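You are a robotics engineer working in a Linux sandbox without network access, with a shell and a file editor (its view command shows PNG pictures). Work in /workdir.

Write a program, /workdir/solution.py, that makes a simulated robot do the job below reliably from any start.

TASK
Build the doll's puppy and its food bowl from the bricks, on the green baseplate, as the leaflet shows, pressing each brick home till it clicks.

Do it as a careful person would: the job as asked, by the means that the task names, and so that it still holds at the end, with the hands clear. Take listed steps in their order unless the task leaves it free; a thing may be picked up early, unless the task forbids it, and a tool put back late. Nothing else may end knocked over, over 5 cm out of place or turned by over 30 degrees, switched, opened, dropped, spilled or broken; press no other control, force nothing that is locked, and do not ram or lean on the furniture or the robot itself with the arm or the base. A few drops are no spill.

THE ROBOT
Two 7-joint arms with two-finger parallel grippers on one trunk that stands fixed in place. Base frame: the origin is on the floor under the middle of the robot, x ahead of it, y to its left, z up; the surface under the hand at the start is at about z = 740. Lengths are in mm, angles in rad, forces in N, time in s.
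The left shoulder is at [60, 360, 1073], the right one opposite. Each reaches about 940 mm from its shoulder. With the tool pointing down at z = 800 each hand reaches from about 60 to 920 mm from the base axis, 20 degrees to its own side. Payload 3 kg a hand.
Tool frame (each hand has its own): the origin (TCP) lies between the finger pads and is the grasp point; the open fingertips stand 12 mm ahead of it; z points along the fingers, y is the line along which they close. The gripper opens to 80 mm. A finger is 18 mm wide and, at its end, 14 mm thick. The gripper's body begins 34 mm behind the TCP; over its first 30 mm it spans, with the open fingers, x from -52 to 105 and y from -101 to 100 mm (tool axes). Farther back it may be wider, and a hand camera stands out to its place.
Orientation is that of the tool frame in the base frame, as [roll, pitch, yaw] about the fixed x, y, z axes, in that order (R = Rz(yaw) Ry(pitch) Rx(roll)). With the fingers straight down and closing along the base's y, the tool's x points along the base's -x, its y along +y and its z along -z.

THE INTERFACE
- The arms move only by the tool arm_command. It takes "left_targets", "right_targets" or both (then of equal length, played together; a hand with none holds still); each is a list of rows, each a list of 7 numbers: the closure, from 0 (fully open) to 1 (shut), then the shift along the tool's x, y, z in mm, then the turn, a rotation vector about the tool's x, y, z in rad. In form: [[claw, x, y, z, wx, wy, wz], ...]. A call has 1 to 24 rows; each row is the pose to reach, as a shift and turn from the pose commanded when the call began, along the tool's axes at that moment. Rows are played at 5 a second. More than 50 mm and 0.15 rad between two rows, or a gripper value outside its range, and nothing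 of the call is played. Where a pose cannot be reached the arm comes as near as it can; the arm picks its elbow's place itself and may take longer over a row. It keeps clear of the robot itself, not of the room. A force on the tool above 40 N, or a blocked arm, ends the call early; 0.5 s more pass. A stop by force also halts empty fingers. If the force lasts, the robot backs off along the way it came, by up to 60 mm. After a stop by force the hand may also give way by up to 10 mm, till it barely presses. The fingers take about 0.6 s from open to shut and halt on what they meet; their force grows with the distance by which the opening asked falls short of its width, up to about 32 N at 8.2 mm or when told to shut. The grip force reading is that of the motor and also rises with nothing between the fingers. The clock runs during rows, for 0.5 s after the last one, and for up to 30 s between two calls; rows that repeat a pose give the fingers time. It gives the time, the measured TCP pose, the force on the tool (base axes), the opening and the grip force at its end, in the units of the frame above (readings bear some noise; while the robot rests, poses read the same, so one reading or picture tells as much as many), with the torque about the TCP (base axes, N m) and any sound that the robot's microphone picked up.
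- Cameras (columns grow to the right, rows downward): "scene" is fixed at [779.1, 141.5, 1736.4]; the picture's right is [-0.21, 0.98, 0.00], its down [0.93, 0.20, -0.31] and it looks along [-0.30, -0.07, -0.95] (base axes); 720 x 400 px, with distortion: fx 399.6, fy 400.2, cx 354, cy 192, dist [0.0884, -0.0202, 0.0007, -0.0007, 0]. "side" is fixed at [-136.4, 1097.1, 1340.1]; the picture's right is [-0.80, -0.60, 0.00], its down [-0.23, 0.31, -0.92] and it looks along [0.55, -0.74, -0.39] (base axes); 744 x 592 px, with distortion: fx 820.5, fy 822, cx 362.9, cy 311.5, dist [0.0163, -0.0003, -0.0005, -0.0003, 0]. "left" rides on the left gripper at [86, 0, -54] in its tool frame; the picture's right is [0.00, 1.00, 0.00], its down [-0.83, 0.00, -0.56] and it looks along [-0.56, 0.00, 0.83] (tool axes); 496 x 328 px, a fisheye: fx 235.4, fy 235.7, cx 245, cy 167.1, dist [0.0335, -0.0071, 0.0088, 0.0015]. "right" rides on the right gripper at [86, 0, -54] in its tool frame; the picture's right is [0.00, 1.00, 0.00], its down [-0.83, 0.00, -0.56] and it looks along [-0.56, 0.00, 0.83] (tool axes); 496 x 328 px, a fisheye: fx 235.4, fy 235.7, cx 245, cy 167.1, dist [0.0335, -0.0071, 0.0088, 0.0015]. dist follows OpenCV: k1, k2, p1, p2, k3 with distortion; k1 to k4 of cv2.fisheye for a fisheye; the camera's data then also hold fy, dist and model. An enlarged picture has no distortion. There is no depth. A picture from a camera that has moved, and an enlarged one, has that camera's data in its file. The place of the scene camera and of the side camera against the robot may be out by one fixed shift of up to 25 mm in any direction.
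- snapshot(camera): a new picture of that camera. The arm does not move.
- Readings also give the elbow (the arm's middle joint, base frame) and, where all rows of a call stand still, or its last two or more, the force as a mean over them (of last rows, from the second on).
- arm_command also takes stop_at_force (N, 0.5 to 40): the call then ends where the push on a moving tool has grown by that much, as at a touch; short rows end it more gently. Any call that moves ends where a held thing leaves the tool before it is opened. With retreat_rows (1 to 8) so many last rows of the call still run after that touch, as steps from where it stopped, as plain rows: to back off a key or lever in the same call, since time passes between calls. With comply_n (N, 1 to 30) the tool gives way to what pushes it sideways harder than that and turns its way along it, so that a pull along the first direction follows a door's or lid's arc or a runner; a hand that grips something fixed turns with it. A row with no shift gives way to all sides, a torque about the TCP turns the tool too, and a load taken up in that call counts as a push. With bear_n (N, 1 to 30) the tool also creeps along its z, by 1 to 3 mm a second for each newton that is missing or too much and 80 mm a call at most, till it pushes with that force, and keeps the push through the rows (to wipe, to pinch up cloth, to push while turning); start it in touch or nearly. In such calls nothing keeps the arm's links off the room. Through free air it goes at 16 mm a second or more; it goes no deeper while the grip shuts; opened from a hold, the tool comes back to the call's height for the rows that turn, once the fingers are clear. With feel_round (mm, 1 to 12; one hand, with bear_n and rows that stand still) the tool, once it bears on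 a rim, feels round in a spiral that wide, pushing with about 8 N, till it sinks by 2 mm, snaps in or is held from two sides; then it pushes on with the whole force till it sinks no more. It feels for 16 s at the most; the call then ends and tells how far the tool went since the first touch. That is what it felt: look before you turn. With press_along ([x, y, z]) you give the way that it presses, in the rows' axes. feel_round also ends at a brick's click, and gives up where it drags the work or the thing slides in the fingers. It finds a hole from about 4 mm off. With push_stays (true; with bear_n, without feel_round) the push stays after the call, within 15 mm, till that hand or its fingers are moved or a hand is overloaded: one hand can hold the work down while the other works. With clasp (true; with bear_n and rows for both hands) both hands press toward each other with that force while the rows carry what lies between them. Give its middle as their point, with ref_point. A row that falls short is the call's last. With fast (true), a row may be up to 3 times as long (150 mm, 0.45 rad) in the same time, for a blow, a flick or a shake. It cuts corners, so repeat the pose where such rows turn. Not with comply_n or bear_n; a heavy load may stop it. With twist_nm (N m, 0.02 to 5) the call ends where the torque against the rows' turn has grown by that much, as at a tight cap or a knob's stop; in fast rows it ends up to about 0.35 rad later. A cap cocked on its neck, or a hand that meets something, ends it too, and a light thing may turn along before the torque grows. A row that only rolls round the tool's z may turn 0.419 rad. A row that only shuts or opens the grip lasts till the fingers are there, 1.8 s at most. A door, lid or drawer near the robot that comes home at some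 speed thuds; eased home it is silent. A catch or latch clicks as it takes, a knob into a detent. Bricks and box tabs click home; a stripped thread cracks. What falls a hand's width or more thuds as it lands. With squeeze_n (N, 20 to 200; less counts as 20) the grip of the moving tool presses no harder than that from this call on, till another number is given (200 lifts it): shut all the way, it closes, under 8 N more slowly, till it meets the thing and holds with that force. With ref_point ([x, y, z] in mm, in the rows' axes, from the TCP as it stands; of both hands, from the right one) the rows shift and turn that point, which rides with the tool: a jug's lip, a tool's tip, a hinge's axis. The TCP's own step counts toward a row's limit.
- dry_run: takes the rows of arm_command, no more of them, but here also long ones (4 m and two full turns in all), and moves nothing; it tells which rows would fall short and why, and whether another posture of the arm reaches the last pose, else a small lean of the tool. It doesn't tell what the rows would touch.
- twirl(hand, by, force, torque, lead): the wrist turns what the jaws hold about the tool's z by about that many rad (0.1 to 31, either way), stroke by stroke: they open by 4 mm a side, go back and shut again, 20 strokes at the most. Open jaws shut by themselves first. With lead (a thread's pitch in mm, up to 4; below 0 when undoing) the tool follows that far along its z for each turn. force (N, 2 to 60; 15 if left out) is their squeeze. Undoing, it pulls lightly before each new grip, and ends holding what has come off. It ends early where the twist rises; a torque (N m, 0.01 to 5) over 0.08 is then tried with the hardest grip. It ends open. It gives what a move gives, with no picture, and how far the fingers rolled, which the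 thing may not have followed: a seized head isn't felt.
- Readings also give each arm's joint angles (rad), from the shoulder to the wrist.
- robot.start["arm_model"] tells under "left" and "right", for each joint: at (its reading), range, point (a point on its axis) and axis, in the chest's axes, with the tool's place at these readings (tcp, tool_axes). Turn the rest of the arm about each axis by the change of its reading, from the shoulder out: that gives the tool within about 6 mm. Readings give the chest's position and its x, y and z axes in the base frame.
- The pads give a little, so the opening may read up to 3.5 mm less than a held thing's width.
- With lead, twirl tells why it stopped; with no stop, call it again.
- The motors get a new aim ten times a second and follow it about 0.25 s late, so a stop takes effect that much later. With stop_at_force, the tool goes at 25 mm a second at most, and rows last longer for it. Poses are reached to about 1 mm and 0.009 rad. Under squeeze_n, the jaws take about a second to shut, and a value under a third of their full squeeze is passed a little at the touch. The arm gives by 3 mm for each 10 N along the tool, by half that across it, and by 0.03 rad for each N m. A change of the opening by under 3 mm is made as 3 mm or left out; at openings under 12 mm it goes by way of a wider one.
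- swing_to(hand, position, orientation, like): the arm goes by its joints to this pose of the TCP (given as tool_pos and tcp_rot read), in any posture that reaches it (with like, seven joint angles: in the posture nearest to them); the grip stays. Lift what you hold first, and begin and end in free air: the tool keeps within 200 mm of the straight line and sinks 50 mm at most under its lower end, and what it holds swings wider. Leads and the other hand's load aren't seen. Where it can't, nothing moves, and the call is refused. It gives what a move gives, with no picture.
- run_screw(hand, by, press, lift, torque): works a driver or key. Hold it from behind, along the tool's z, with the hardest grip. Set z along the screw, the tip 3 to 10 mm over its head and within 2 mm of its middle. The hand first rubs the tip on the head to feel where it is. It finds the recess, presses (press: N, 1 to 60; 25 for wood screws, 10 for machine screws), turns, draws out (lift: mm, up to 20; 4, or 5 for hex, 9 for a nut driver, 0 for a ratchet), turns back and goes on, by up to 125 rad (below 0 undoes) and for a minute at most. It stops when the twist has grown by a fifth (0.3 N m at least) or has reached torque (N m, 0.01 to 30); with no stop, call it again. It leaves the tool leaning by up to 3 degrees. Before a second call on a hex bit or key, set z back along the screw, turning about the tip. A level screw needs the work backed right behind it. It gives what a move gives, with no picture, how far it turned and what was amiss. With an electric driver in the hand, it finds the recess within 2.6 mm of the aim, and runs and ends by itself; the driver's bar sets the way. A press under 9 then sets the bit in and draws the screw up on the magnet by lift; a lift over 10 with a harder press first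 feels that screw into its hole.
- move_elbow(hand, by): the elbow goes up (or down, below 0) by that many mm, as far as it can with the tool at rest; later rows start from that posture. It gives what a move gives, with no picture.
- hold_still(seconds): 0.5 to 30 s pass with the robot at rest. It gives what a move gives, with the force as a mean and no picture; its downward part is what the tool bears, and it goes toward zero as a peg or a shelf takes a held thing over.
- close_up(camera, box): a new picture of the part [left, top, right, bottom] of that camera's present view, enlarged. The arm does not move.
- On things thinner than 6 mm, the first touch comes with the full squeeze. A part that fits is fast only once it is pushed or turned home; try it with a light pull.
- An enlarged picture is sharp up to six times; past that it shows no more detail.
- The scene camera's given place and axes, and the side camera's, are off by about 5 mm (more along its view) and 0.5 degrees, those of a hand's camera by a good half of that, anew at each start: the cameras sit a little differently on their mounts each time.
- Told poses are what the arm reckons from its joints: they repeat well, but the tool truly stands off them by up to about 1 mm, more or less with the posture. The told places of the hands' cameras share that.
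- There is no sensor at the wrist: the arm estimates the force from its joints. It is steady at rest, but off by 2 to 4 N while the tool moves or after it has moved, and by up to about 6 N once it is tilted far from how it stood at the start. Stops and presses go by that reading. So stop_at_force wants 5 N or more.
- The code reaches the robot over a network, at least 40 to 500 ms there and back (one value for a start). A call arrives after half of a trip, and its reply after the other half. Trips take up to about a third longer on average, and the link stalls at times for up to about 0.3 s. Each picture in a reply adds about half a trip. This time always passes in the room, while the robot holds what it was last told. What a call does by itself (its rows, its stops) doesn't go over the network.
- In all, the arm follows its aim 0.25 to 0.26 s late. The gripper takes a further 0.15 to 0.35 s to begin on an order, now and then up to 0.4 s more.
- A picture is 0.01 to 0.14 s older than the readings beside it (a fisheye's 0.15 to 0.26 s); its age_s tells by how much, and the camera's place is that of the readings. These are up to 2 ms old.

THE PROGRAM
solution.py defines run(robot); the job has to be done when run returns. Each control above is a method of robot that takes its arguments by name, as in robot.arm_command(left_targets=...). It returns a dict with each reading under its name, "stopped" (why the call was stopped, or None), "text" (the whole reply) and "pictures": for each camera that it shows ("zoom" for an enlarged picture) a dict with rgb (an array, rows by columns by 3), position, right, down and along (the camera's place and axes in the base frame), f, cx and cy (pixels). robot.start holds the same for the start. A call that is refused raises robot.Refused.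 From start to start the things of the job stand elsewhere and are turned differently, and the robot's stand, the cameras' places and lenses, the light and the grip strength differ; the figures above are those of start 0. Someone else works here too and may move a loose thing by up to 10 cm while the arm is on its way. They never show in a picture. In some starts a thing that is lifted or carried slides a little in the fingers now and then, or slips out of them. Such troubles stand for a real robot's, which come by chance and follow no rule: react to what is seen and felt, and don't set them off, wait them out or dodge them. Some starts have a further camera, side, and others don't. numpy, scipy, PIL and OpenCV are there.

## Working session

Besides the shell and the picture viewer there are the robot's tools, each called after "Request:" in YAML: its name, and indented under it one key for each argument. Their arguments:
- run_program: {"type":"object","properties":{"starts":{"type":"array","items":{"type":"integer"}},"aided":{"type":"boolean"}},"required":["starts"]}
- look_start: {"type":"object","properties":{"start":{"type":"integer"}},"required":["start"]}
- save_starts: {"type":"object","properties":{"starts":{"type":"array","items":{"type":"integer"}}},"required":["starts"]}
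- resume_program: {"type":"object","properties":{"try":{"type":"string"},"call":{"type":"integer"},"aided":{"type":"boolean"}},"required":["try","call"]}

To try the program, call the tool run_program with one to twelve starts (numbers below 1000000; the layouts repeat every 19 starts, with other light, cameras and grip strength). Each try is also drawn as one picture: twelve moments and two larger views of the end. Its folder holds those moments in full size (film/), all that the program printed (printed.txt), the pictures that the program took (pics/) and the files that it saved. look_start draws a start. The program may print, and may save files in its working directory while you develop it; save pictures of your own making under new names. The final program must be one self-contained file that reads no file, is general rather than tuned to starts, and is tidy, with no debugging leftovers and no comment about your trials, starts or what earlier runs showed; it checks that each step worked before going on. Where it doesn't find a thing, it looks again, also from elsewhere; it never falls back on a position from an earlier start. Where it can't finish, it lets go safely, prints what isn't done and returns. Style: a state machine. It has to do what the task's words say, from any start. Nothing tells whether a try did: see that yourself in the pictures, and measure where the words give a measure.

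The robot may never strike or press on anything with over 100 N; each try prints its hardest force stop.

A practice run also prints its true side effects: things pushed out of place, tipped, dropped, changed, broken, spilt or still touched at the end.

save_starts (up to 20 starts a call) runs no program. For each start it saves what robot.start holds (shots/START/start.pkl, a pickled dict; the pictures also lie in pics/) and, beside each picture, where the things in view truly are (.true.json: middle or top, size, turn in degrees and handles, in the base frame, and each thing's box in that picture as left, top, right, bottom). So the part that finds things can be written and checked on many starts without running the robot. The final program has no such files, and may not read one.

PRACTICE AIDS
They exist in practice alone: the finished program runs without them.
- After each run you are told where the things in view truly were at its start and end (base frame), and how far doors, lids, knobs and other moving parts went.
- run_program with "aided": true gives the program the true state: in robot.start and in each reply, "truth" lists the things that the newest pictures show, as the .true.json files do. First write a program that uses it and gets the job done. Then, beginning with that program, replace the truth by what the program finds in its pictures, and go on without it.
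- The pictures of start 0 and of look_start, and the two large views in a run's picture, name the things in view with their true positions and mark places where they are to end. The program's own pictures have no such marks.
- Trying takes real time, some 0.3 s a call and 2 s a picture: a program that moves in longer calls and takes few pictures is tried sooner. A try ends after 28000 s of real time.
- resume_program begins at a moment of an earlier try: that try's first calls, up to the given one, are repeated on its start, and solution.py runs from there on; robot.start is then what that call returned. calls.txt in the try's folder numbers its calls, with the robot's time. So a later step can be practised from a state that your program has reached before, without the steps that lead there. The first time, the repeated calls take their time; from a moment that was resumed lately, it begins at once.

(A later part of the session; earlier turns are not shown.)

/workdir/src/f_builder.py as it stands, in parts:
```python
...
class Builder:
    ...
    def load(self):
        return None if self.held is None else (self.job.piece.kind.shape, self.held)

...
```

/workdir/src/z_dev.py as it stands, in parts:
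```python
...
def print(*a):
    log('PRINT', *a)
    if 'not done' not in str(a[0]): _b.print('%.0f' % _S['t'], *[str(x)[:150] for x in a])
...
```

```bash
cd /workdir && cat src/z_dev.py x0.py ev.py raw.py
```

```text
# ================================================================ DEV HOOKS
import time as _t, pickle as _pk, builtins as _b, traceback as _tb
np.set_printoptions(precision=2, suppress=True, linewidth=220)
_LOG = open('log.txt', 'w'); _STOCK = open('stock.txt', 'w'); _REC = []; _S = {'t': 0, 'truth': None, 'state': '', 'b': None, 'T0': _t.time()}
def log(*a):
    if _S.get('sup'): a = (*a, 'pic', *_S.pop('sup'))
    _b.print('%6.1f' % _S['t'], *a, file=_LOG, flush=True)
def print(*a):
    log('PRINT', *a)
    if 'not done' not in str(a[0]): _b.print('%.0f' % _S['t'], *[str(x)[:150] for x in a])
def _ps(p): return '[%.1f %.1f %.1f | %.1f]' % (*p[:3, 3], np.degrees(heading(p)))
def _wrap(cls, name, after):
    f = getattr(cls, name) if cls else globals()[name]
    def g(*a, **k):
        r = f(*a, **k); after(r, *a, **k); return r
    setattr(cls, name, g) if cls else globals().__setitem__(name, g)
class _Robot:
    def __init__(s, r): s.r = r; s.start = r.start; s.Refused = r.Refused
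    def __getattr__(s, name):
        f = getattr(s.r, name)
        def g(**k):
            r = f(**k); _S['t'] = r.get('t', _S['t'])
            if r.get('truth'): _S['truth'] = r['truth']
            ex = [l for l in r['text'].split('\n') if 'heard' in l or 'stopped' in l or 'short' in l or 'bear' in l]
            if name == 'arm_command':
                side = 'left' if 'left_targets' in k else 'right'
                log('   cmd', side[0], len(k[side + '_targets']), {a: b for a, b in k.items() if 'targets' not in a} or '', r[side + '_tool_pos'], 'F', r[side + '_wrist_force'], 'w', r[side + '_width'], *ex)
            elif ex: log('   ', name, *ex)
            return r
        return g
def _err():
    b = _S['b']; h = b.job.hand.pose; F = level(*b.target[:3, 3], heading(h) + np.pi)
    e = offset(b.target, h @ b.held); M = F[:3, :3].T @ b.target[:3, :3]
    return np.r_[M @ e[:3], M @ e[3:] * 1e3]
_wrap(Hand, 'sink', lambda r, h, d, **k: _S['b'].held is not None and log('   SUNK %.1f' % d, _err(), 'clicks', h.clicks, 'F', h.push))
_wrap(Builder, 'align', lambda r, b: log('   ALIGNED', PLAN.index(b.job.seat), _err()))
def _photo(v, h, *a):
    b = _S['b']; n = len(_REC); v.n = n
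    _REC.append(dict(n=n, state=_S['state'], jpg=cv2.imencode('.jpg', v.rgb, [1, 93])[1], pose=v.pose, f=v.focal, c=v.centre, tool=h.pose, w=h.width, side=h.side,
                     held=b.held, target=b.target, base=b.table.base, built=[PLAN.index(s) for s in b.table.built], fits=[]))
_wrap(Hand, 'photograph', _photo)
def _sup(r, v, e, p):
    if hasattr(v, 'n'): _REC[v.n]['fits'].append((r, v.project(apply(p, e.points)).astype(np.float16), p))
    if hasattr(v, 'n') and _S['state'] != 'fetch': _S.setdefault('sup', []).append('%d:%.2f' % (v.n, r))
_wrap(None, 'balanced_support', _sup)
_wrap(Builder, 'look_at_piece', lambda r, b, h, p: log('   seen pic', len(_REC) - 1, r.kind.name, '%.2f' % r.score, _ps(r.pose), 'expected', _ps(p.pose)))
_wrap(Builder, 'sight', lambda r, b, **k: log('   sight err', _err(), 'held', offset(inverse(b.job.grip.hold), b.held) * [1, 1, 1, 1e3, 1e3, 1e3], 'seat', offset(b.table.base @ b.job.seat.pose, b.target) * [1, 1, 1, 1e3, 1e3, 1e3]))
_wrap(Hand, 'calibrate', lambda r, h: log('   calibrated', r, h.mount[:3, 3]))
def _stock(r, t, scans):
    log('   stock', None if t.base is None else _ps(t.base), 'missing', [k.name for k in t.missing()], len(t.loose))
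    _b.print(*['%s %s %.2f' % (p.kind.name, _ps(p.pose), p.score) for p in t.loose], '', sep='\n', file=_STOCK, flush=True)
    _S.setdefault('scans', []).append([(cv2.imencode('.jpg', p.rgb, [1, 95])[1], p.pose, p.focal, p.centre) for p, l in scans])
_wrap(Table, 'take_stock', _stock)
def _job(j, t):
    if j: log('   JOB', j.hand.side, j.piece.kind.name, _ps(j.source @ j.grip.hold), 'seat', j.seat and PLAN.index(j.seat), 'spot', j.spot is not None and _ps(j.spot), 'cost %.0f grip %.0f w %.0f open %.0f slack %.0f' % (j.cost, j.grip.cost, j.grip.width, j.opening, j.hand.slack(j.source @ j.grip.hold)))
_wrap(Table, 'next_job', _job)
def _state(name):
    f = getattr(Builder, name)
    def g(b):
        _S['state'] = name; _S['b'] = b; log(name.upper(), '(real %.0f)' % (_t.time() - _S['T0']))
        if name == 'choose' and len(b.table.built) >= DEV.get('stop', 99) or b.troubles > DEV.get('troubles', 99) and name != 'finish': return State.FINISH
        return f(b)
    setattr(Builder, name, g)
DEV = {}
#EXPERIMENT
for _s in State:
    if _s is not State.DONE: _state(_s.name.lower())
def run(robot):
    try:
        Builder(_Robot(robot)).run()
    except Exception:
        log(_tb.format_exc()); _b.print(_tb.format_exc()[-900:])
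    finally:
        _pk.dump(dict(rec=_REC, scans=_S.get('scans')), open('rec.pkl', 'wb'))
        _b.print('built', len(_S['b'].table.built), 'troubles', _S['b'].troubles, 'real %.0f' % (_t.time() - _S['T0']))
DEV.update(troubles=2)
import sys,re,numpy as np
# touch statistics: one line per attempt
def vec(l): return np.array(re.findall(r'-?\d+\.?\d*',l[l.index('[')+1:l.index(']')]),float)
for run in sys.argv[1:]:
    L=open(f'runs/{run}/log.txt').read().split('\n');out=None
    for l in L:
        if 'ALIGNED' in l:
            if out: print(out)
            e=vec(l);out='%2s (%5.2f %5.2f %4.1f y%3.0f)'%(l.split('ALIGNED')[1].split()[0],*e[:3],e[5])
        elif out and 'SUNK' in l:
            e=vec(l);out+=' %.1f@%.0f%s'%(e[2],float(l.split(' F ')[1].split()[0]),'*'*int(l.split('clicks ')[1].split()[0]))
        elif out and 'sight err' in l:
            e=vec(l);out+='=[%.1f %.1f %.1f]'%(*e[:3],)
        elif 'PRINT' in l and 'not done' not in l: print(out or '',l[:150]);out=None
        elif out and ('CHOOSE' in l or 'RECOVER' in l or ' ALIGN ' in l): print(out);out=None
import numpy as np
from scipy.spatial.transform import Rotation as Rot
np.set_printoptions(precision=1,suppress=True,linewidth=200)
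class A:
    def __init__(s,robot,side,claw=1): s.robot=robot;s.side=side;s.claw=claw;s.r=robot.start;s.p0=np.array(s.r[side+'_tool_pos']);s.F0=np.array(s.r[side+'_wrist_force'])
    def go(s,d,n=2,quiet=False,**k):
        R=Rot.from_euler('xyz',s.r[s.side+'_tcp_rot']).as_matrix();t=R.T@np.array(d,float)
        rows=[[s.claw,*map(float,t*min(1,(i+1)/n)),0,0,0] for i in range(n+1)]
        s.r=s.robot.arm_command(**{s.side+'_targets':rows},**k)
        s.p=np.array(s.r[s.side+'_tool_pos'])-s.p0;s.F=np.array(s.r[s.side+'_wrist_force'])-s.F0
        s.heard=' '.join(l for l in s.r['text'].split('\n') if 'heard' in l or 'stopped' in l)
        if not quiet: print(np.array(d,float),'p',s.p,'F',s.F,'T',s.r[s.side+'_torque'],s.heard)
```

```bash
cd /workdir && ls runs && grep -n "sight err" runs/00[7-9]*/log.txt runs/01[0-2]*/log.txt | cut -c1-200 | awk 'NR%3==0' | head -40
```

```text
002_start0
003_start0
004_start0
005_start0
006_start0
006_start18
006_start2
006_start8
007_start0
008_start0
009_start0
010_start2
011_start0
012_start2
013_start2
014_start2
015_start2
016_start2
017_start2
runs/008_start0/log.txt:91:  83.0    sight err [-0.2  -0.67 30.54 -2.75 -3.92 -1.44] held [ 0.04 -0.27  0.47  2.37  2.34 -2.23] seat [-0.11  0.04 -0.07  1.13  0.66  1.27]
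runs/009_start0/log.txt:50:  56.4    sight err [ 0.07 -0.17 30.53 12.72 -7.14  3.23] held [ 0.04  0.23  0.22  3.55  3.23 -1.68] seat [ 0.14  0.01 -0.11  0.86 -0.17  1.58]
runs/010_start2/log.txt:54:  51.5    sight err [ 0.32  0.    8.11  5.97 -2.54 -7.78] held [ 0.03 -0.22 -0.24  5.47  4.55  4.83] seat [ 0.01 -0.05 -0.05 -0.55 -1.53 -7.54]
runs/010_start2/log.txt:83:  73.9    sight err [ 0.63 -0.92  6.14  2.37 -0.83  1.22] held [ 0.02 -0.25 -0.22  1.99  4.74  4.24] seat [-0.6   0.14 -0.16 -0.41 -3.02 -8.14]
runs/010_start2/log.txt:119: 104.6    sight err [-0.82 -0.16  5.82 -1.98 -4.82  2.03] held [ 0.01 -0.24 -0.21  1.21  5.42  3.78] seat [-2.04  1.36  1.07  1.16 -0.35 -6.4 ]
runs/010_start2/log.txt:155: 135.9    sight err [ 0.59 -1.35  6.36  2.09 -3.66  1.14] held [-0.01 -0.22 -0.22  4.14  6.15  3.45] seat [-3.51  3.68 -0.09  0.01 -2.79 -5.83]
runs/010_start2/log.txt:191: 166.6    sight err [-0.23 -1.25  5.65 -2.3  -0.18  3.56] held [-0.01 -0.25 -0.25  1.15  6.65  3.61] seat [-3.32  5.2  -0.09 -0.58 -3.75 -8.11]
runs/010_start2/log.txt:219: 193.5    sight err [ 0.57 -0.81  7.24  1.9   2.02  1.02] held [-0.02 -0.27 -0.28  1.54  6.92  3.19] seat [-5.66  5.43 -0.03 -0.38 -3.69 -5.99]
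runs/010_start2/log.txt:243: 219.1    sight err [ 0.42 -0.26  6.03 -1.33  1.52 -1.7 ] held [ 0.   -0.21 -0.24  2.8   6.84  2.98] seat [-5.2   6.06 -0.07  0.11 -3.27  0.53]
runs/010_start2/log.txt:267: 244.7    sight err [-0.73 -0.46  5.5  -1.29  2.2  -2.06] held [-0.03 -0.24 -0.28  2.06  7.6   2.82] seat [-3.78  4.76  0.12  0.35 -3.18 13.73]
runs/012_start2/log.txt:29:  52.3    sight err [ 0.39 -0.76 25.27 -2.22 -0.03 -3.24] held [-0.02  0.28 -0.09  0.72  0.88 -1.91] seat [-0.76  0.25 -0.46 -1.06 -0.69 -1.66] pic 31:0.81 31:0.88
runs/012_start2/log.txt:47:  65.7    sight err [ 0.75  0.02  4.03 -0.88  1.31  6.19] held [-0.03  0.41 -0.11  8.29  2.27 -2.41] seat [-0.32 -0.2  -0.15 -1.81 -2.66 -2.57] pic 34:0.84 34:0.89
runs/012_start2/log.txt:66:  77.8    sight err [ 0.06 -0.15  3.92  1.55  2.47  2.91] held [-0.02  0.29 -0.07  2.06  1.33 -1.5 ] seat [-0.25 -0.58 -0.3  -1.49 -2.74  1.6 ] pic 37:0.83 37:0.88
runs/012_start2/log.txt:79:  83.7    sight err [-0.05  0.6   3.54  6.09  0.7  -0.01] held [-0.03  0.31 -0.06  8.35  1.67 -1.81] seat [ 0.19 -0.85 -0.   -1.73 -2.62  5.21] pic 40:0.86 40:0.89
runs/012_start2/log.txt:101: 106.5    sight err [ 0.01 -1.6  38.33  1.41  8.75 -3.17] held [-0.53 -0.06 -0.32  0.1   0.98 -4.61] seat [ 0.26  0.11  0.04 -0.75 -0.31  0.84] pic 45:0.80 46:0.79 46:0.84
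runs/012_start2/log.txt:108: 111.5    sight err [ 0.3  -0.16  5.59  0.72  0.48  4.7 ] held [-0.52 -0.11 -0.29 -1.44  2.05 -3.73] seat [ 0.45  0.1   0.18 -1.58  0.03  0.84] pic 49:0.83 49:0.78
runs/012_start2/log.txt:122: 119.1    sight err [-0.74  0.02  2.4  -1.38 -3.22 -0.64] held [-0.54 -0.11 -0.3  -1.62  0.65 -4.07] seat [ 0.61  0.77  0.18 -1.79  0.33  5.21] pic 52:0.83 52:0.77
runs/012_start2/log.txt:145: 148.8    sight err [-0.23 -0.84 10.03 -2.17  2.51 -3.58] held [-0.05  0.2   0.11 -5.45 -2.2   2.77] seat [-0.42  0.22  0.39 -0.3  -4.29 -4.54] pic 58:0.79 58:0.76
runs/012_start2/log.txt:158: 156.1    sight err [ 0.05  0.29  2.92 -3.35  1.75  1.39] held [-0.06 -0.2   0.27 -8.57 -2.43  3.17] seat [-0.54  0.52  0.35 -0.24 -3.77 -8.11] pic 61:0.81 61:0.74
runs/012_start2/log.txt:180: 185.0    sight err [ 1.41 -0.43 37.61  3.96  1.27 -5.14] held [ 0.09 -0.31  0.16  4.76 -4.04  2.31] seat [-0.39 -0.09 -0.15  2.8  -0.75 -0.01] pic 66:0.70 67:0.81 67:0.74
runs/012_start2/log.txt:187: 189.9    sight err [-0.38  0.09  6.03 -1.91  0.85  1.87] held [ 0.1  -0.43  0.15  3.6  -4.15  1.72] seat [-0.05 -0.26  0.32  0.51  0.59 -0.6 ] pic 70:0.78 70:0.72
runs/012_start2/log.txt:202: 198.9    sight err [-0.09 -0.29  4.3  -4.75  3.14  8.66] held [ 0.1  -0.48  0.14  2.92 -3.8   1.25] seat [ 0.48 -0.27  1.05  0.67 -1.36 -7.87] pic 73:0.77 73:0.62
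runs/012_start2/log.txt:223: 212.9    sight err [-0.03 -1.03  2.46 -0.56  0.69 -1.06] held [ 0.11 -0.55  0.09  1.94 -3.32  1.05] seat [-0.28  1.09  0.14  0.51  1.59 -5.34] pic 76:0.77 76:0.71
runs/012_start2/log.txt:247: 246.7    sight err [-0.12  0.19 10.35 -3.6   0.17 -0.45] held [ 0.07  0.3   0.05  0.05  0.29 -2.59] seat [ 0.    0.68  0.9   3.66 -1.47  1.59] pic 82:0.77 82:0.74
runs/012_start2/log.txt:257: 251.1    sight err [ 0.07  0.12  3.79 -8.87 -0.26  2.15] held [ 0.04  0.44  0.18 -3.77  0.97 -1.93] seat [ 0.34  1.53  0.69  3.1   0.63 -0.35] pic 85:0.79 85:0.75
runs/012_start2/log.txt:271: 258.4    sight err [ 0.45  0.79  3.99  3.11 -1.33  0.22] held [ 0.05  0.54  0.23 -2.56  1.11 -3.06] seat [0.66 1.66 0.84 3.33 2.06 0.46] pic 88:0.79 88:0.76
runs/012_start2/log.txt:289: 269.3    sight err [-0.56  0.2   3.9   0.69 -0.58  0.06] held [ 0.03  0.52  0.21 -2.62  2.43 -2.68] seat [0.94 2.7  0.81 3.68 2.62 1.  ] pic 91:0.79 91:0.75
runs/012_start2/log.txt:309: 282.6    sight err [-0.19  0.5   3.83 -0.49 -0.27 -1.65] held [ 0.    0.53  0.24 -3.8   2.81 -2.74] seat [1.44 3.21 0.52 3.68 2.69 2.65] pic 94:0.80 94:0.74
runs/012_start2/log.txt:326: 292.7    sight err [ 0.16  0.33  3.97 -2.24 -0.29 -4.87] held [-0.01  0.45  0.22 -5.34  3.35 -2.98] seat [2.26 4.11 0.75 3.9  3.24 5.63] pic 97:0.79 97:0.75
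runs/012_start2/log.txt:343: 302.9    sight err [-0.32 -0.18  3.86  1.85 -0.43 -6.24] held [-0.02  0.47  0.19 -4.26  3.17 -3.3 ] seat [2.63 4.9  0.64 3.89 3.2  6.69] pic 100:0.80 100:0.75
runs/012_start2/log.txt:357: 309.8    sight err [ 0.06 -0.88  2.71  2.42 -2.13  1.73] held [-0.01  0.51  0.24 -3.79  3.26 -2.99] seat [ 1.29  5.03  1.04  3.79  3.83 -0.97] pic 103:0.76 103:0.72
runs/012_start2/log.txt:366: 315.1    sight err [-0.9  -2.84  6.77 -1.63 -0.87 -0.21] held [-0.    0.48  0.25 -5.44  3.68 -2.77] seat [1.92 6.31 0.79 3.19 4.15 0.18] pic 106:0.73 106:0.31
runs/012_start2/log.txt:392: 346.8    sight err [-0.04  2.21 35.58 14.69  1.   -1.32] held [-0.01  1.55 -1.64  8.55 -0.18 -1.56] seat [-0.43 -0.56  0.39 -4.13 -1.76 -1.19] pic 111:0.65 112:0.74 112:0.
runs/012_start2/log.txt:399: 351.5    sight err [-0.13 -0.7   6.07 -4.76  1.37  1.76] held [-0.13 -0.28 -0.18 -2.43  0.24 -1.26] seat [-0.4  -0.39  0.65 -9.66 -2.75 -2.76] pic 115:0.89 115:0.71
runs/012_start2/log.txt:415: 361.3    sight err [-0.24  0.64  0.58 -9.62  3.11  3.98] held [-0.14 -0.52  0.   -5.24 -0.04 -0.74] seat [-0.84 -0.3  -0.07 -6.63 -2.6  -6.65] pic 118:0.94 118:0.73
runs/012_start2/log.txt:436: 389.9    sight err [-0.09 -0.67 10.03  0.11 -0.34  1.1 ] held [ 0.18  0.01  0.29  3.54 -2.8  -2.62] seat [ 0.11  0.54  0.16 -0.16  4.54 -8.84] pic 124:0.77 124:0.74
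runs/012_start2/log.txt:448: 396.3    sight err [-0.13 -0.11  3.51  1.74 -5.06 -1.36] held [ 0.19  0.01  0.28  3.15 -3.27 -2.7 ] seat [ 0.61  1.1  -0.03 -0.16  6.79 -6.46] pic 127:0.77 127:0.71
```

```bash
cd /workdir && python3 ev.py 013_start2; sed -n '/JOB.*seat 3 /,/JOB.*seat 4 /p' runs/013_start2/log.txt | cut -c1-210
```

```text
 0 ( 0.03 -0.46  6.3 y  1) 3.6@4=[0.0 0.1 3.5] 2.8@8 0.1@12* 0.1@6*=[-0.0 -0.0 0.1]
 1 (-0.07 -0.08  5.8 y -4) 3.7@3=[0.2 0.0 3.7] 3.2@8 0.6@10 0.3@16* -0.0@4*=[0.2 0.1 0.1]
 2 ( 0.38  0.06  5.9 y  0) 3.2@2=[0.3 0.1 3.6] 3.0@9 0.4@10* 0.6@2*=[-0.0 0.1 0.3]
 3 ( 0.27 -0.10  5.7 y  3) 3.3@1=[0.1 0.0 3.5] 3.1@7 -0.0@12* -0.0@6*=[0.1 0.1 0.2]
 4 ( 0.38  0.08  5.5 y -2) 3.3@0=[0.1 -0.0 3.6] 3.1@6 0.7@9 0.3@16* 0.2@2*=[0.0 0.0 0.3]
 5 (-0.22 -0.29  6.2 y -1) 4.0@5=[0.4 -0.0 3.9] 3.4@11 0.5@10* 0.5@4*=[0.3 0.0 0.5]
 6 ( 0.34 -0.20  5.3 y  1) 4.1@2=[0.4 0.0 4.0] 3.6@8 3.3@14 0.2@18* 0.1@5*=[0.3 -0.1 0.3]
 7 ( 0.14  0.04  5.7 y -5) 4.0@1=[-1.0 0.1 4.2] 4.1@8 4.1@15 0.9@16 0.4@21* 0.4@4*=[-0.2 0.1 -0.1]
 8 ( 0.62 -0.54  6.0 y  1) 4.0@2=[-0.0 -0.4 4.2] 3.4@7 1.6@10 0.5@16* 0.5@4*=[0.5 -0.0 0.5]
 9 ( 0.17  0.03  5.0 y -4) 3.6@2=[-0.0 0.0 3.9] 3.1@6 0.9@9 -0.1@13* -0.1@3*=[-0.1 -0.0 0.2]
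10 ( 0.18 -0.26  6.5 y  2) 4.4@4=[0.3 -0.6 3.6] 3.8@10 -0.4@11* -0.4@4*=[-0.7 0.0 -0.5]
  508.2 PRINT fetch: the orange sloped brick is not where it was
11 ( 0.01 -0.14  6.0 y -0) 3.7@1=[0.3 -0.2 3.8] 2.8@8 2.1@11 -0.1@16 -0.2@22 -0.4@27* -0.3@2*=[0.3 -0.1 -0.2]
12 ( 0.26 -0.03  6.5 y  3) 4.2@4=[0.5 -0.0 3.8] 3.1@9 0.2@10* 0.2@5*=[0.7 -0.0 0.5]
13 ( 0.59  0.24  5.8 y -5) 3.6@0=[0.6 0.3 3.5] 3.3@6 2.9@12 1.8@16 -13.2@-0 -16.6@-0 -21.4@-0 -25.0@-1 -26.5@-1  620.6 PRINT press: the puppy is not where it was pic 161:0.75 161:0.15
13 (-0.31 -0.17  5.6 y  0) 3.5@1=[-0.1 -0.3 3.5] -0.6@2 -4.7@0 -8.1@0 -12.8@-1 -16.4@1 -19.4@2 -19.5@9 -19.5@3=[0.1 -0.8 -19.4]  660.0 PRINT verify: the black 1x2 tile does not sit on its seat pic 173:0.53 173:0.08
 139.4    JOB right orange 2x2 brick [562.5 -185.5 758.5 | 78.7] seat 3 spot False cost 40 grip 0 w 32 open 47 slack 237
 139.4 FETCH (real 171)
 145.7    cmd l 24  [380.0, 499.9, 1060.6] F [2.3, -2.0, 0.3] w 38.9
 146.5    cmd l 1  [380.0, 500.0, 1060.8] F [1.7, -1.1, 0.0] w 38.9
 150.5    cmd r 17  [562.0, -185.2, 796.3] F [-1.3, 0.2, 2.0] w 46.8
 150.5    seen pic 55 orange 2x2 brick 0.90 [563.0 -185.5 740.0 | 78.6] expected [562.5 -185.5 740.0 | 78.7]
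 152.0    cmd r 2  [563.3, -185.3, 783.0] F [-1.0, 0.0, 2.6] w 46.8
 153.7    cmd r 2 {'stop_at_force': 10} [562.8, -185.8, 758.5] F [-0.7, -0.8, -0.6] w 46.8
 155.5    cmd r 1  [562.7, -185.7, 758.3] F [-0.5, -0.8, -0.7] w 31.0
 155.5 APPROACH (real 185)
 159.9    cmd r 19  [712.9, -7.8, 820.7] F [2.7, -1.5, 0.2] w 31.0
 159.9    sight err [ 1.01 -1.6  36.94 -2.93 -2.11 -7.07] held [ 0.02 -0.38  0.51  4.46 -1.05 -3.94] seat [-0.13 -0.24  0.17  0.36  0.29 -0.14] pic 56:0.73 57:0.79 57:0.77
 159.9 ALIGN (real 193)
 161.9    cmd r 3 {'stop_at_force': 8} [712.3, -6.0, 809.3] F [0.6, -2.2, -0.2] w 31.0
 161.9    sight err [ 0.53  0.47 25.66 -2.97 -1.45  1.75] held [ 0.04 -0.29  0.63  3.09 -0.72 -3.75] seat [ 0.19 -0.27  0.17 -0.35 -0.35 -0.76] pic 58:0.75 58:0.74
 163.5    cmd r 3 {'stop_at_force': 8} [711.8, -6.4, 792.8] F [-0.1, -0.4, 0.6] w 31.0
 163.5    sight err [ 0.21 -0.13  9.49 -2.93 -4.89  1.73] held [ 0.06 -0.06  0.72  6.   -1.23 -3.51] seat [ 0.   -0.22 -0.07 -0.89 -0.91 -0.5 ] pic 59:0.76 59:0.75
 164.8    cmd r 2 {'stop_at_force': 8} [712.0, -6.2, 789.7] F [-1.8, -1.1, 1.6] w 31.0
 164.8    sight err [0.25 0.36 6.13 4.3  4.77 1.61] held [ 0.04 -0.08  0.73  5.33 -1.   -3.47] seat [ 0.15 -0.22  0.2   0.1  -0.71 -0.39] pic 60:0.78 60:0.79
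 166.0    cmd r 2  [711.6, -6.8, 789.8] F [1.0, 1.7, 1.9] w 31.0
 167.0    cmd r 2  [711.9, -6.7, 789.3] F [0.2, 1.7, 0.2] w 31.0
 167.0    ALIGNED 3 [ 0.27 -0.1   5.73  6.29 -2.24  2.62]
 167.0 PRESS (real 200)
 168.3    cmd r 3  [711.6, -6.6, 786.9] F [0.2, 0.6, 1.3] w 31.0
 168.3    SUNK 2.7 [-0.03  0.    3.33  6.29 -2.24  2.62] clicks 0 F 1.3
 168.3    sight err [ 0.08  0.03  3.47  6.59 -3.11  1.38] held [ 0.05 -0.05  0.75  5.84 -0.71 -3.18] seat [ 0.19 -0.3   0.08 -0.26 -0.72  1.13] pic 61:0.75 61:0.76
 169.9    cmd r 4  [712.0, -6.4, 786.5] F [-1.6, -0.3, 7.3] w 31.0
 169.9    SUNK 4.0 [ 0.5   0.23  3.07  6.59 -4.11  1.38] clicks 0 F 7.3
 171.3    cmd r 4  [712.0, -6.4, 783.4] F [-1.6, -0.9, 12.0] w 31.0 heard: click
 171.3    SUNK 4.0 [ 0.54  0.23 -0.03  6.6  -6.11 -0.61] clicks 1 F 12.0
 172.5    cmd r 3  [711.7, -6.4, 783.4] F [0.6, 0.6, 5.9] w 31.0
 172.5    SUNK -3.7 [ 0.24  0.23 -0.03  6.59 -6.11  1.39] clicks 1 F 5.9
 172.5    sight err [ 0.14  0.05  0.16  5.98 -4.31  0.73] held [ 0.06 -0.01  0.8   4.75 -1.15 -3.02] seat [ 0.02 -0.17 -0.07  0.44 -0.55  1.96] pic 62:0.78 62:0.75
 172.5 VERIFY (real 208)
 174.2    cmd r 1  [711.5, -6.4, 781.8] F [-0.6, -1.6, 1.5] w 38.9
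 175.6    cmd r 4  [711.3, -7.1, 816.1] F [0.1, -1.2, 0.2] w 38.9
 175.6 CHOOSE (real 211) pic 63:0.80 63:0.82
 175.6    JOB left blue 2x2 brick [781.0 397.4 758.5 | -39.8] seat 4 spot False cost 53 grip 0 w 32 open 47 slack 76
```

```bash
cd /workdir && for r in 007 008 009 011; do echo == $r; grep -n "sight err\|PRINT" runs/${r}_start0/log.txt | grep -v "not done" | cut -c1-170 | head -8; done; sed -n 30,60p runs/011_start0/log.txt | cut -c1-200
```

```text
== 007
== 008
50:  55.9    sight err [-1.24  0.73 30.9   8.65 -0.66  4.97] held [ 0.08 -0.42  0.24  7.22  0.96 -3.94] seat [ 0.04 -0.12 -0.46  0.58  0.07  1.87]
55:  58.7    sight err [-0.05  0.01  8.21  0.95 -0.21 -2.64] held [ 0.03 -0.23  0.35  6.93  2.06 -3.14] seat [ 0.07 -0.11 -0.36  0.99 -1.33  1.29]
60:  62.9 PRINT press: the white 2x2 brick did not click
91:  83.0    sight err [-0.2  -0.67 30.54 -2.75 -3.92 -1.44] held [ 0.04 -0.27  0.47  2.37  2.34 -2.23] seat [-0.11  0.04 -0.07  1.13  0.66  1.27]
96:  85.7    sight err [-0.22  0.17  8.4   3.8   3.19  5.18] held [ 0.02 -0.19  0.45  5.4   2.87 -1.3 ] seat [ 0.19 -0.06 -0.25  1.59  0.11  0.57]
104:  92.7 PRINT verify: the right hand fell short
144: 125.6    sight err [-0.89 -2.27 31.02  5.61 -2.9  -4.62] held [ 0.17 -0.01 -0.18  0.27 -3.2   4.03] seat [ 0.07 -0.14 -0.1   1.64  0.25  1.61]
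147: 128.3 PRINT align: the right hand fell short
== 009
50:  56.4    sight err [ 0.07 -0.17 30.53 12.72 -7.14  3.23] held [ 0.04  0.23  0.22  3.55  3.23 -1.68] seat [ 0.14  0.01 -0.11  0.86 -0.17  1.58]
55:  59.2    sight err [-0.11 -0.22  8.11  3.8   0.23  1.31] held [ 0.07  0.42  0.32  4.99  2.55 -3.03] seat [-0.17  0.04 -0.29  1.2  -1.26  2.18]
59:  61.4 PRINT press: the white 2x2 brick is not in the fingers as it should be
86:  82.1 PRINT approach: the white 2x2 brick is not in the fingers as it should be
== 011
  33.2    cmd l 1 {} [599.7 99.8 881.0 | 28.7] F [0.0, 0.7, -0.8] w 79.9
  34.4    cmd l 2 {} [599.7 100.8 881.1 | 28.7] F [0.5, 0.6, -0.6] w 79.9
  35.7    cmd l 3 {} [601.5 98.0 881.0 | 28.7] F [-0.3, 2.6, -0.7] w 79.9
  36.6    cmd l 1 {} [602.1 101.4 877.8 | 27.8] F [0.5, 1.2, -1.5] w 79.9
  37.7    cmd l 2 {} [598.6 101.3 882.1 | 28.9] F [0.9, 2.8, -2.8] w 79.9
  39.0    cmd l 3 {} [601.4 101.2 879.4 | 27.8] F [-0.7, 3.3, -1.2] w 79.9
  39.9    cmd l 1 {} [597.9 100.5 880.7 | 29.2] F [0.2, 3.5, -1.6] w 79.9
  41.0    cmd l 2 {} [600.5 99.5 882.3 | 29.2] F [-1.2, 3.7, -2.0] w 79.9
  42.4    cmd l 3 {} [599.4 99.2 882.4 | 29.2] F [-0.7, 2.8, -1.4] w 79.9
  43.3    cmd l 1 {} [601.7 98.4 878.6 | 28.7] F [-0.7, 3.2, 0.3] w 79.9
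  44.4    cmd l 2 {} [601.5 99.5 879.6 | 28.2] F [-0.2, 3.6, -0.6] w 79.9
  45.7    cmd l 3 {} [601.7 98.7 880.6 | 29.1] F [-0.5, 3.7, -0.7] w 79.9
  46.6    cmd l 1 {} [599.7 100.7 878.4 | 28.1] F [0.5, 3.2, -0.7] w 79.9
  47.8    cmd l 2 {} [598.6 98.7 878.5 | 28.1] F [0.4, 4.2, -1.7] w 79.9
  49.1    cmd l 3 {} [602.0 98.2 881.5 | 28.6] F [-1.1, 2.9, -2.3] w 79.9
  50.0    cmd l 1 {} [600.3 101.1 881.4 | 28.1] F [-0.8, 1.1, -1.7] w 79.9
  51.1    cmd l 2 {} [601.7 99.1 879.8 | 29.1] F [-1.8, 2.4, -0.5] w 79.9
  52.4    cmd l 3 {} [601.5 100.6 880.8 | 28.1] F [-1.2, 1.4, -0.9] w 79.9
  53.3    cmd l 1 {} [601.1 98.1 878.2 | 29.3] F [-0.3, 2.3, -0.1] w 79.9
  54.4    cmd l 2 {} [599.7 100.6 880.4 | 28.7] F [1.2, 2.1, -0.8] w 79.9
  55.8    cmd l 3 {} [600.2 98.3 882.1 | 28.2] F [0.0, 2.6, -0.8] w 79.9
  56.7    cmd l 1 {} [602.6 99.4 880.1 | 29.3] F [-0.5, 2.0, -1.0] w 79.9
  57.8    cmd l 2 {} [600.5 99.5 881.9 | 28.2] F [-0.8, 2.5, -1.7] w 79.9
  59.1    cmd l 3 {} [599.0 99.6 878.4 | 28.8] F [-0.9, 2.4, 0.3] w 79.9
  60.0    cmd l 1 {} [601.1 99.2 882.0 | 29.3] F [-1.5, 2.5, -0.4] w 79.9
  61.1    cmd l 2 {} [598.4 97.7 882.0 | 29.3] F [-0.7, 2.7, -0.7] w 79.9
  62.5    cmd l 3 {} [601.3 98.2 881.0 | 28.3] F [-1.5, 2.1, -0.5] w 79.9
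  63.4    cmd l 1 {} [598.8 100.0 879.0 | 27.8] F [-0.2, 1.4, -0.3] w 79.9
  64.5    cmd l 2 {} [598.5 101.2 881.1 | 28.3] F [-0.4, 0.6, -0.9] w 79.9
  65.8    cmd l 3 {} [600.8 101.2 878.6 | 28.8] F [-1.2, 1.4, -0.1] w 79.9
  66.7    cmd l 1 {} [602.1 100.5 879.4 | 29.3] F [-1.3, 1.8, -1.8] w 79.9grep: runs/007_start0/log.txt: No such file or directory
```

```bash
cd /workdir && sed -n 40,90p runs/009_start0/log.txt | cut -c1-200; python3 - <<'E'
import pickle
r=pickle.load(open('runs/009_start0/rec.pkl','rb'))['rec']
print([(x['n'],x['state']) for x in r if x['n']>27])
E
cat show.py
```

```text
  43.8    seen pic 28 white 2x2 brick 0.82 [425.9 -94.8 740.0 | 13.8] expected [424.5 -95.8 740.0 | 14.3]
  45.4    cmd r 2 {} [426.1 -94.8 782.9 | 13.8] F [0.9, 0.8, -1.2] w 46.9
  47.3    cmd r 2 {'stop_at_force': 10} [425.9 -95.0 757.8 | 13.8] F [-1.8, -1.5, -2.0] w 46.9
  49.0    cmd r 1 {} [426.0 -94.6 758.0 | 13.8] F [-1.1, 0.2, -1.9] w 31.0
  49.0 APPROACH (real 54)
  54.3    cmd r 22 {} [501.0 22.2 802.4 | 150.0] F [-1.3, -2.8, -1.7] w 31.0
  56.4    cmd r 7 {} [516.5 47.4 795.1 | 178.6] F [-0.3, -0.7, 0.1] w 31.0
  56.4       pic 29 support 0.60 1513
  56.4       pic 30 support 0.71 179
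  56.4       pic 30 support 0.77 579
  56.4    sight err [ 0.07 -0.17 30.53 12.72 -7.14  3.23] held [ 0.04  0.23  0.22  3.55  3.23 -1.68] seat [ 0.14  0.01 -0.11  0.86 -0.17  1.58]
  56.4 ALIGN (real 64)
  59.2    cmd r 6 {} [516.5 47.8 772.4 | 178.6] F [-1.2, 0.2, -0.5] w 31.0
  59.2       pic 31 support 0.75 177
  59.2       pic 31 support 0.85 323
  59.2    sight err [-0.11 -0.22  8.11  3.8   0.23  1.31] held [ 0.07  0.42  0.32  4.99  2.55 -3.03] seat [-0.17  0.04 -0.29  1.2  -1.26  2.18]
  59.2 PRESS (real 66)
  61.4    cmd r 6 {} [517.3 48.1 777.0 | 178.1] F [-2.5, -3.3, 6.4] w 30.4
  61.4       pic 32 support 0.20 177
  61.4 PRINT press: the white 2x2 brick is not in the fingers as it should be
  61.4 RECOVER (real 69)
  64.1    cmd r 2 {} [517.4 47.7 806.8 | 178.2] F [-1.1, -0.8, -2.4] w 30.4
  65.2    cmd r 2 {'stop_at_force': 10} [517.0 47.4 812.7 | 178.2] F [-1.2, -1.0, -4.3] w 30.4
  70.3    cmd r 22 {} [492.7 -18.3 1058.8 | 71.6] F [-0.7, 0.4, -3.1] w 24.4
  73.3    cmd r 11 {} [477.0 -63.1 1059.7 | 0.2] F [-1.1, 1.4, -2.0] w 24.4
  73.3    stock [515.6 -0.6 740.0 | -91.7] missing ['white 2x2 brick', 'orange 2x2 brick', 'yellow 2x2 tile', 'brown 1x2 brick'] 15
  73.3          orange 2x4 plate [452.1 205.7 740.0 | 21.4] 0.59
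  73.3          red 2x2 plate [399.6 19.1 740.0 | 17.0] 0.56
  73.3          white 2x2 brick [552.8 227.0 740.0 | 8.7] 0.74
  73.3          white 2x6 plate [658.3 364.5 740.0 | 139.1] 0.72
  73.3          pink 2x2 plate [576.7 484.8 740.0 | 21.5] 0.67
  73.3          orange 2x4 plate [558.3 -235.5 740.0 | 14.7] 0.65
  73.3          white 2x2 brick [476.8 -201.0 740.0 | 77.6] 0.65
  73.3          white 2x3 brick [707.7 96.0 740.0 | 89.5] 0.63
  73.3          brown 1x2 brick [469.4 477.7 740.0 | 32.5] 0.61
  73.3          orange 2x2 brick [638.0 -195.6 740.0 | 4.0] 0.57
  73.3          orange sloped brick [514.3 283.9 740.0 | -136.7] 0.56
  73.3          blue 2x2 brick [697.1 10.9 740.0 | 82.0] 0.53
  73.3          orange 2x4 brick [566.6 -156.7 740.0 | 1.6] 0.52
  73.3          black 1x2 tile [709.2 474.4 740.0 | 58.1] 0.48
  73.3          brown 2x2 tile [529.6 365.2 740.0 | -2.5] 0.45
  73.3 APPROACH (real 85)
  80.2    cmd r 22 {} [512.2 34.9 832.7 | 156.9] F [-2.9, -0.4, 0.0] w 24.4
  82.1    cmd r 6 {} [517.5 46.9 794.2 | 177.9] F [-2.2, -0.4, -1.2] w 24.4
  82.1       pic 37 support 0.34 1486
  82.1       pic 38 support 0.28 182
  82.1 PRINT approach: the white 2x2 brick is not in the fingers as it should be
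  82.1 RECOVER (real 95)
  82.1 FINISH (real 95)
  88.1    cmd r 22 {} [452.2 -216.4 1060.1 | 102.1] F [-0.3, -1.7, -2.0] w 24.4
  92.0    cmd r 16 {} [382.0 -499.8 1060.4 | 0.5] F [-1.8, -0.7, -2.0] w 24.4
[(28, 'fetch'), (29, 'approach'), (30, 'approach'), (31, 'align'), (32, 'press'), (33, 'recover'), (34, 'recover'), (35, 'recover'), (36, 'recover'), (37, 'approach'), (38, 'approach')]
import pickle,sys,glob,cv2,numpy as np
d=glob.glob('/workdir/runs/'+sys.argv[1]+'*')[0]
R=pickle.load(open(d+'/rec.pkl','rb'))['rec']
ims=[]
k=float(sys.argv[2])
for a in sys.argv[3:]:
    raw=a.endswith('r');r=R[int(a.rstrip('r'))];im=cv2.imdecode(r['jpg'],1)
    im=cv2.convertScaleAbs(cv2.resize(im,None,fx=k,fy=k,interpolation=cv2.INTER_CUBIC),alpha=1.2)
    fits=r['fits'] if r['state']!='fetch' else sorted(r['fits'],key=lambda f:-f[0])[:1]
    for n,(s,px,p) in enumerate([] if raw else fits):
        for u in px.astype(float): cv2.circle(im,tuple(int(round(((x+.5)*k-.5)*16)) for x in u),12,[(0,255,255),(255,0,255),(0,255,0),(255,255,0)][n%4],-1,cv2.LINE_AA,4)
    cv2.putText(im,'%s %s '%(a,r['state'])+' '.join('%.2f'%f[0] for f in fits),(4,16),0,.55,(255,255,0),1,cv2.LINE_AA);ims.append(im)
cols=min(len(ims),int(2000//(496*k)))
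h=max(i.shape[0] for i in ims);w=max(i.shape[1] for i in ims)
o=np.zeros((h*((len(ims)+cols-1)//cols),w*cols,3),np.uint8)
for n,i in enumerate(ims): o[h*(n//cols):h*(n//cols)+i.shape[0],w*(n%cols):w*(n%cols)+i.shape[1]]=i
cv2.imwrite('/workdir/v/m.png',o[...,::-1])
```

```bash
cd /workdir && python3 show.py 009_start0 1.0 31r 32r 38r
```

```text
(no output)
```

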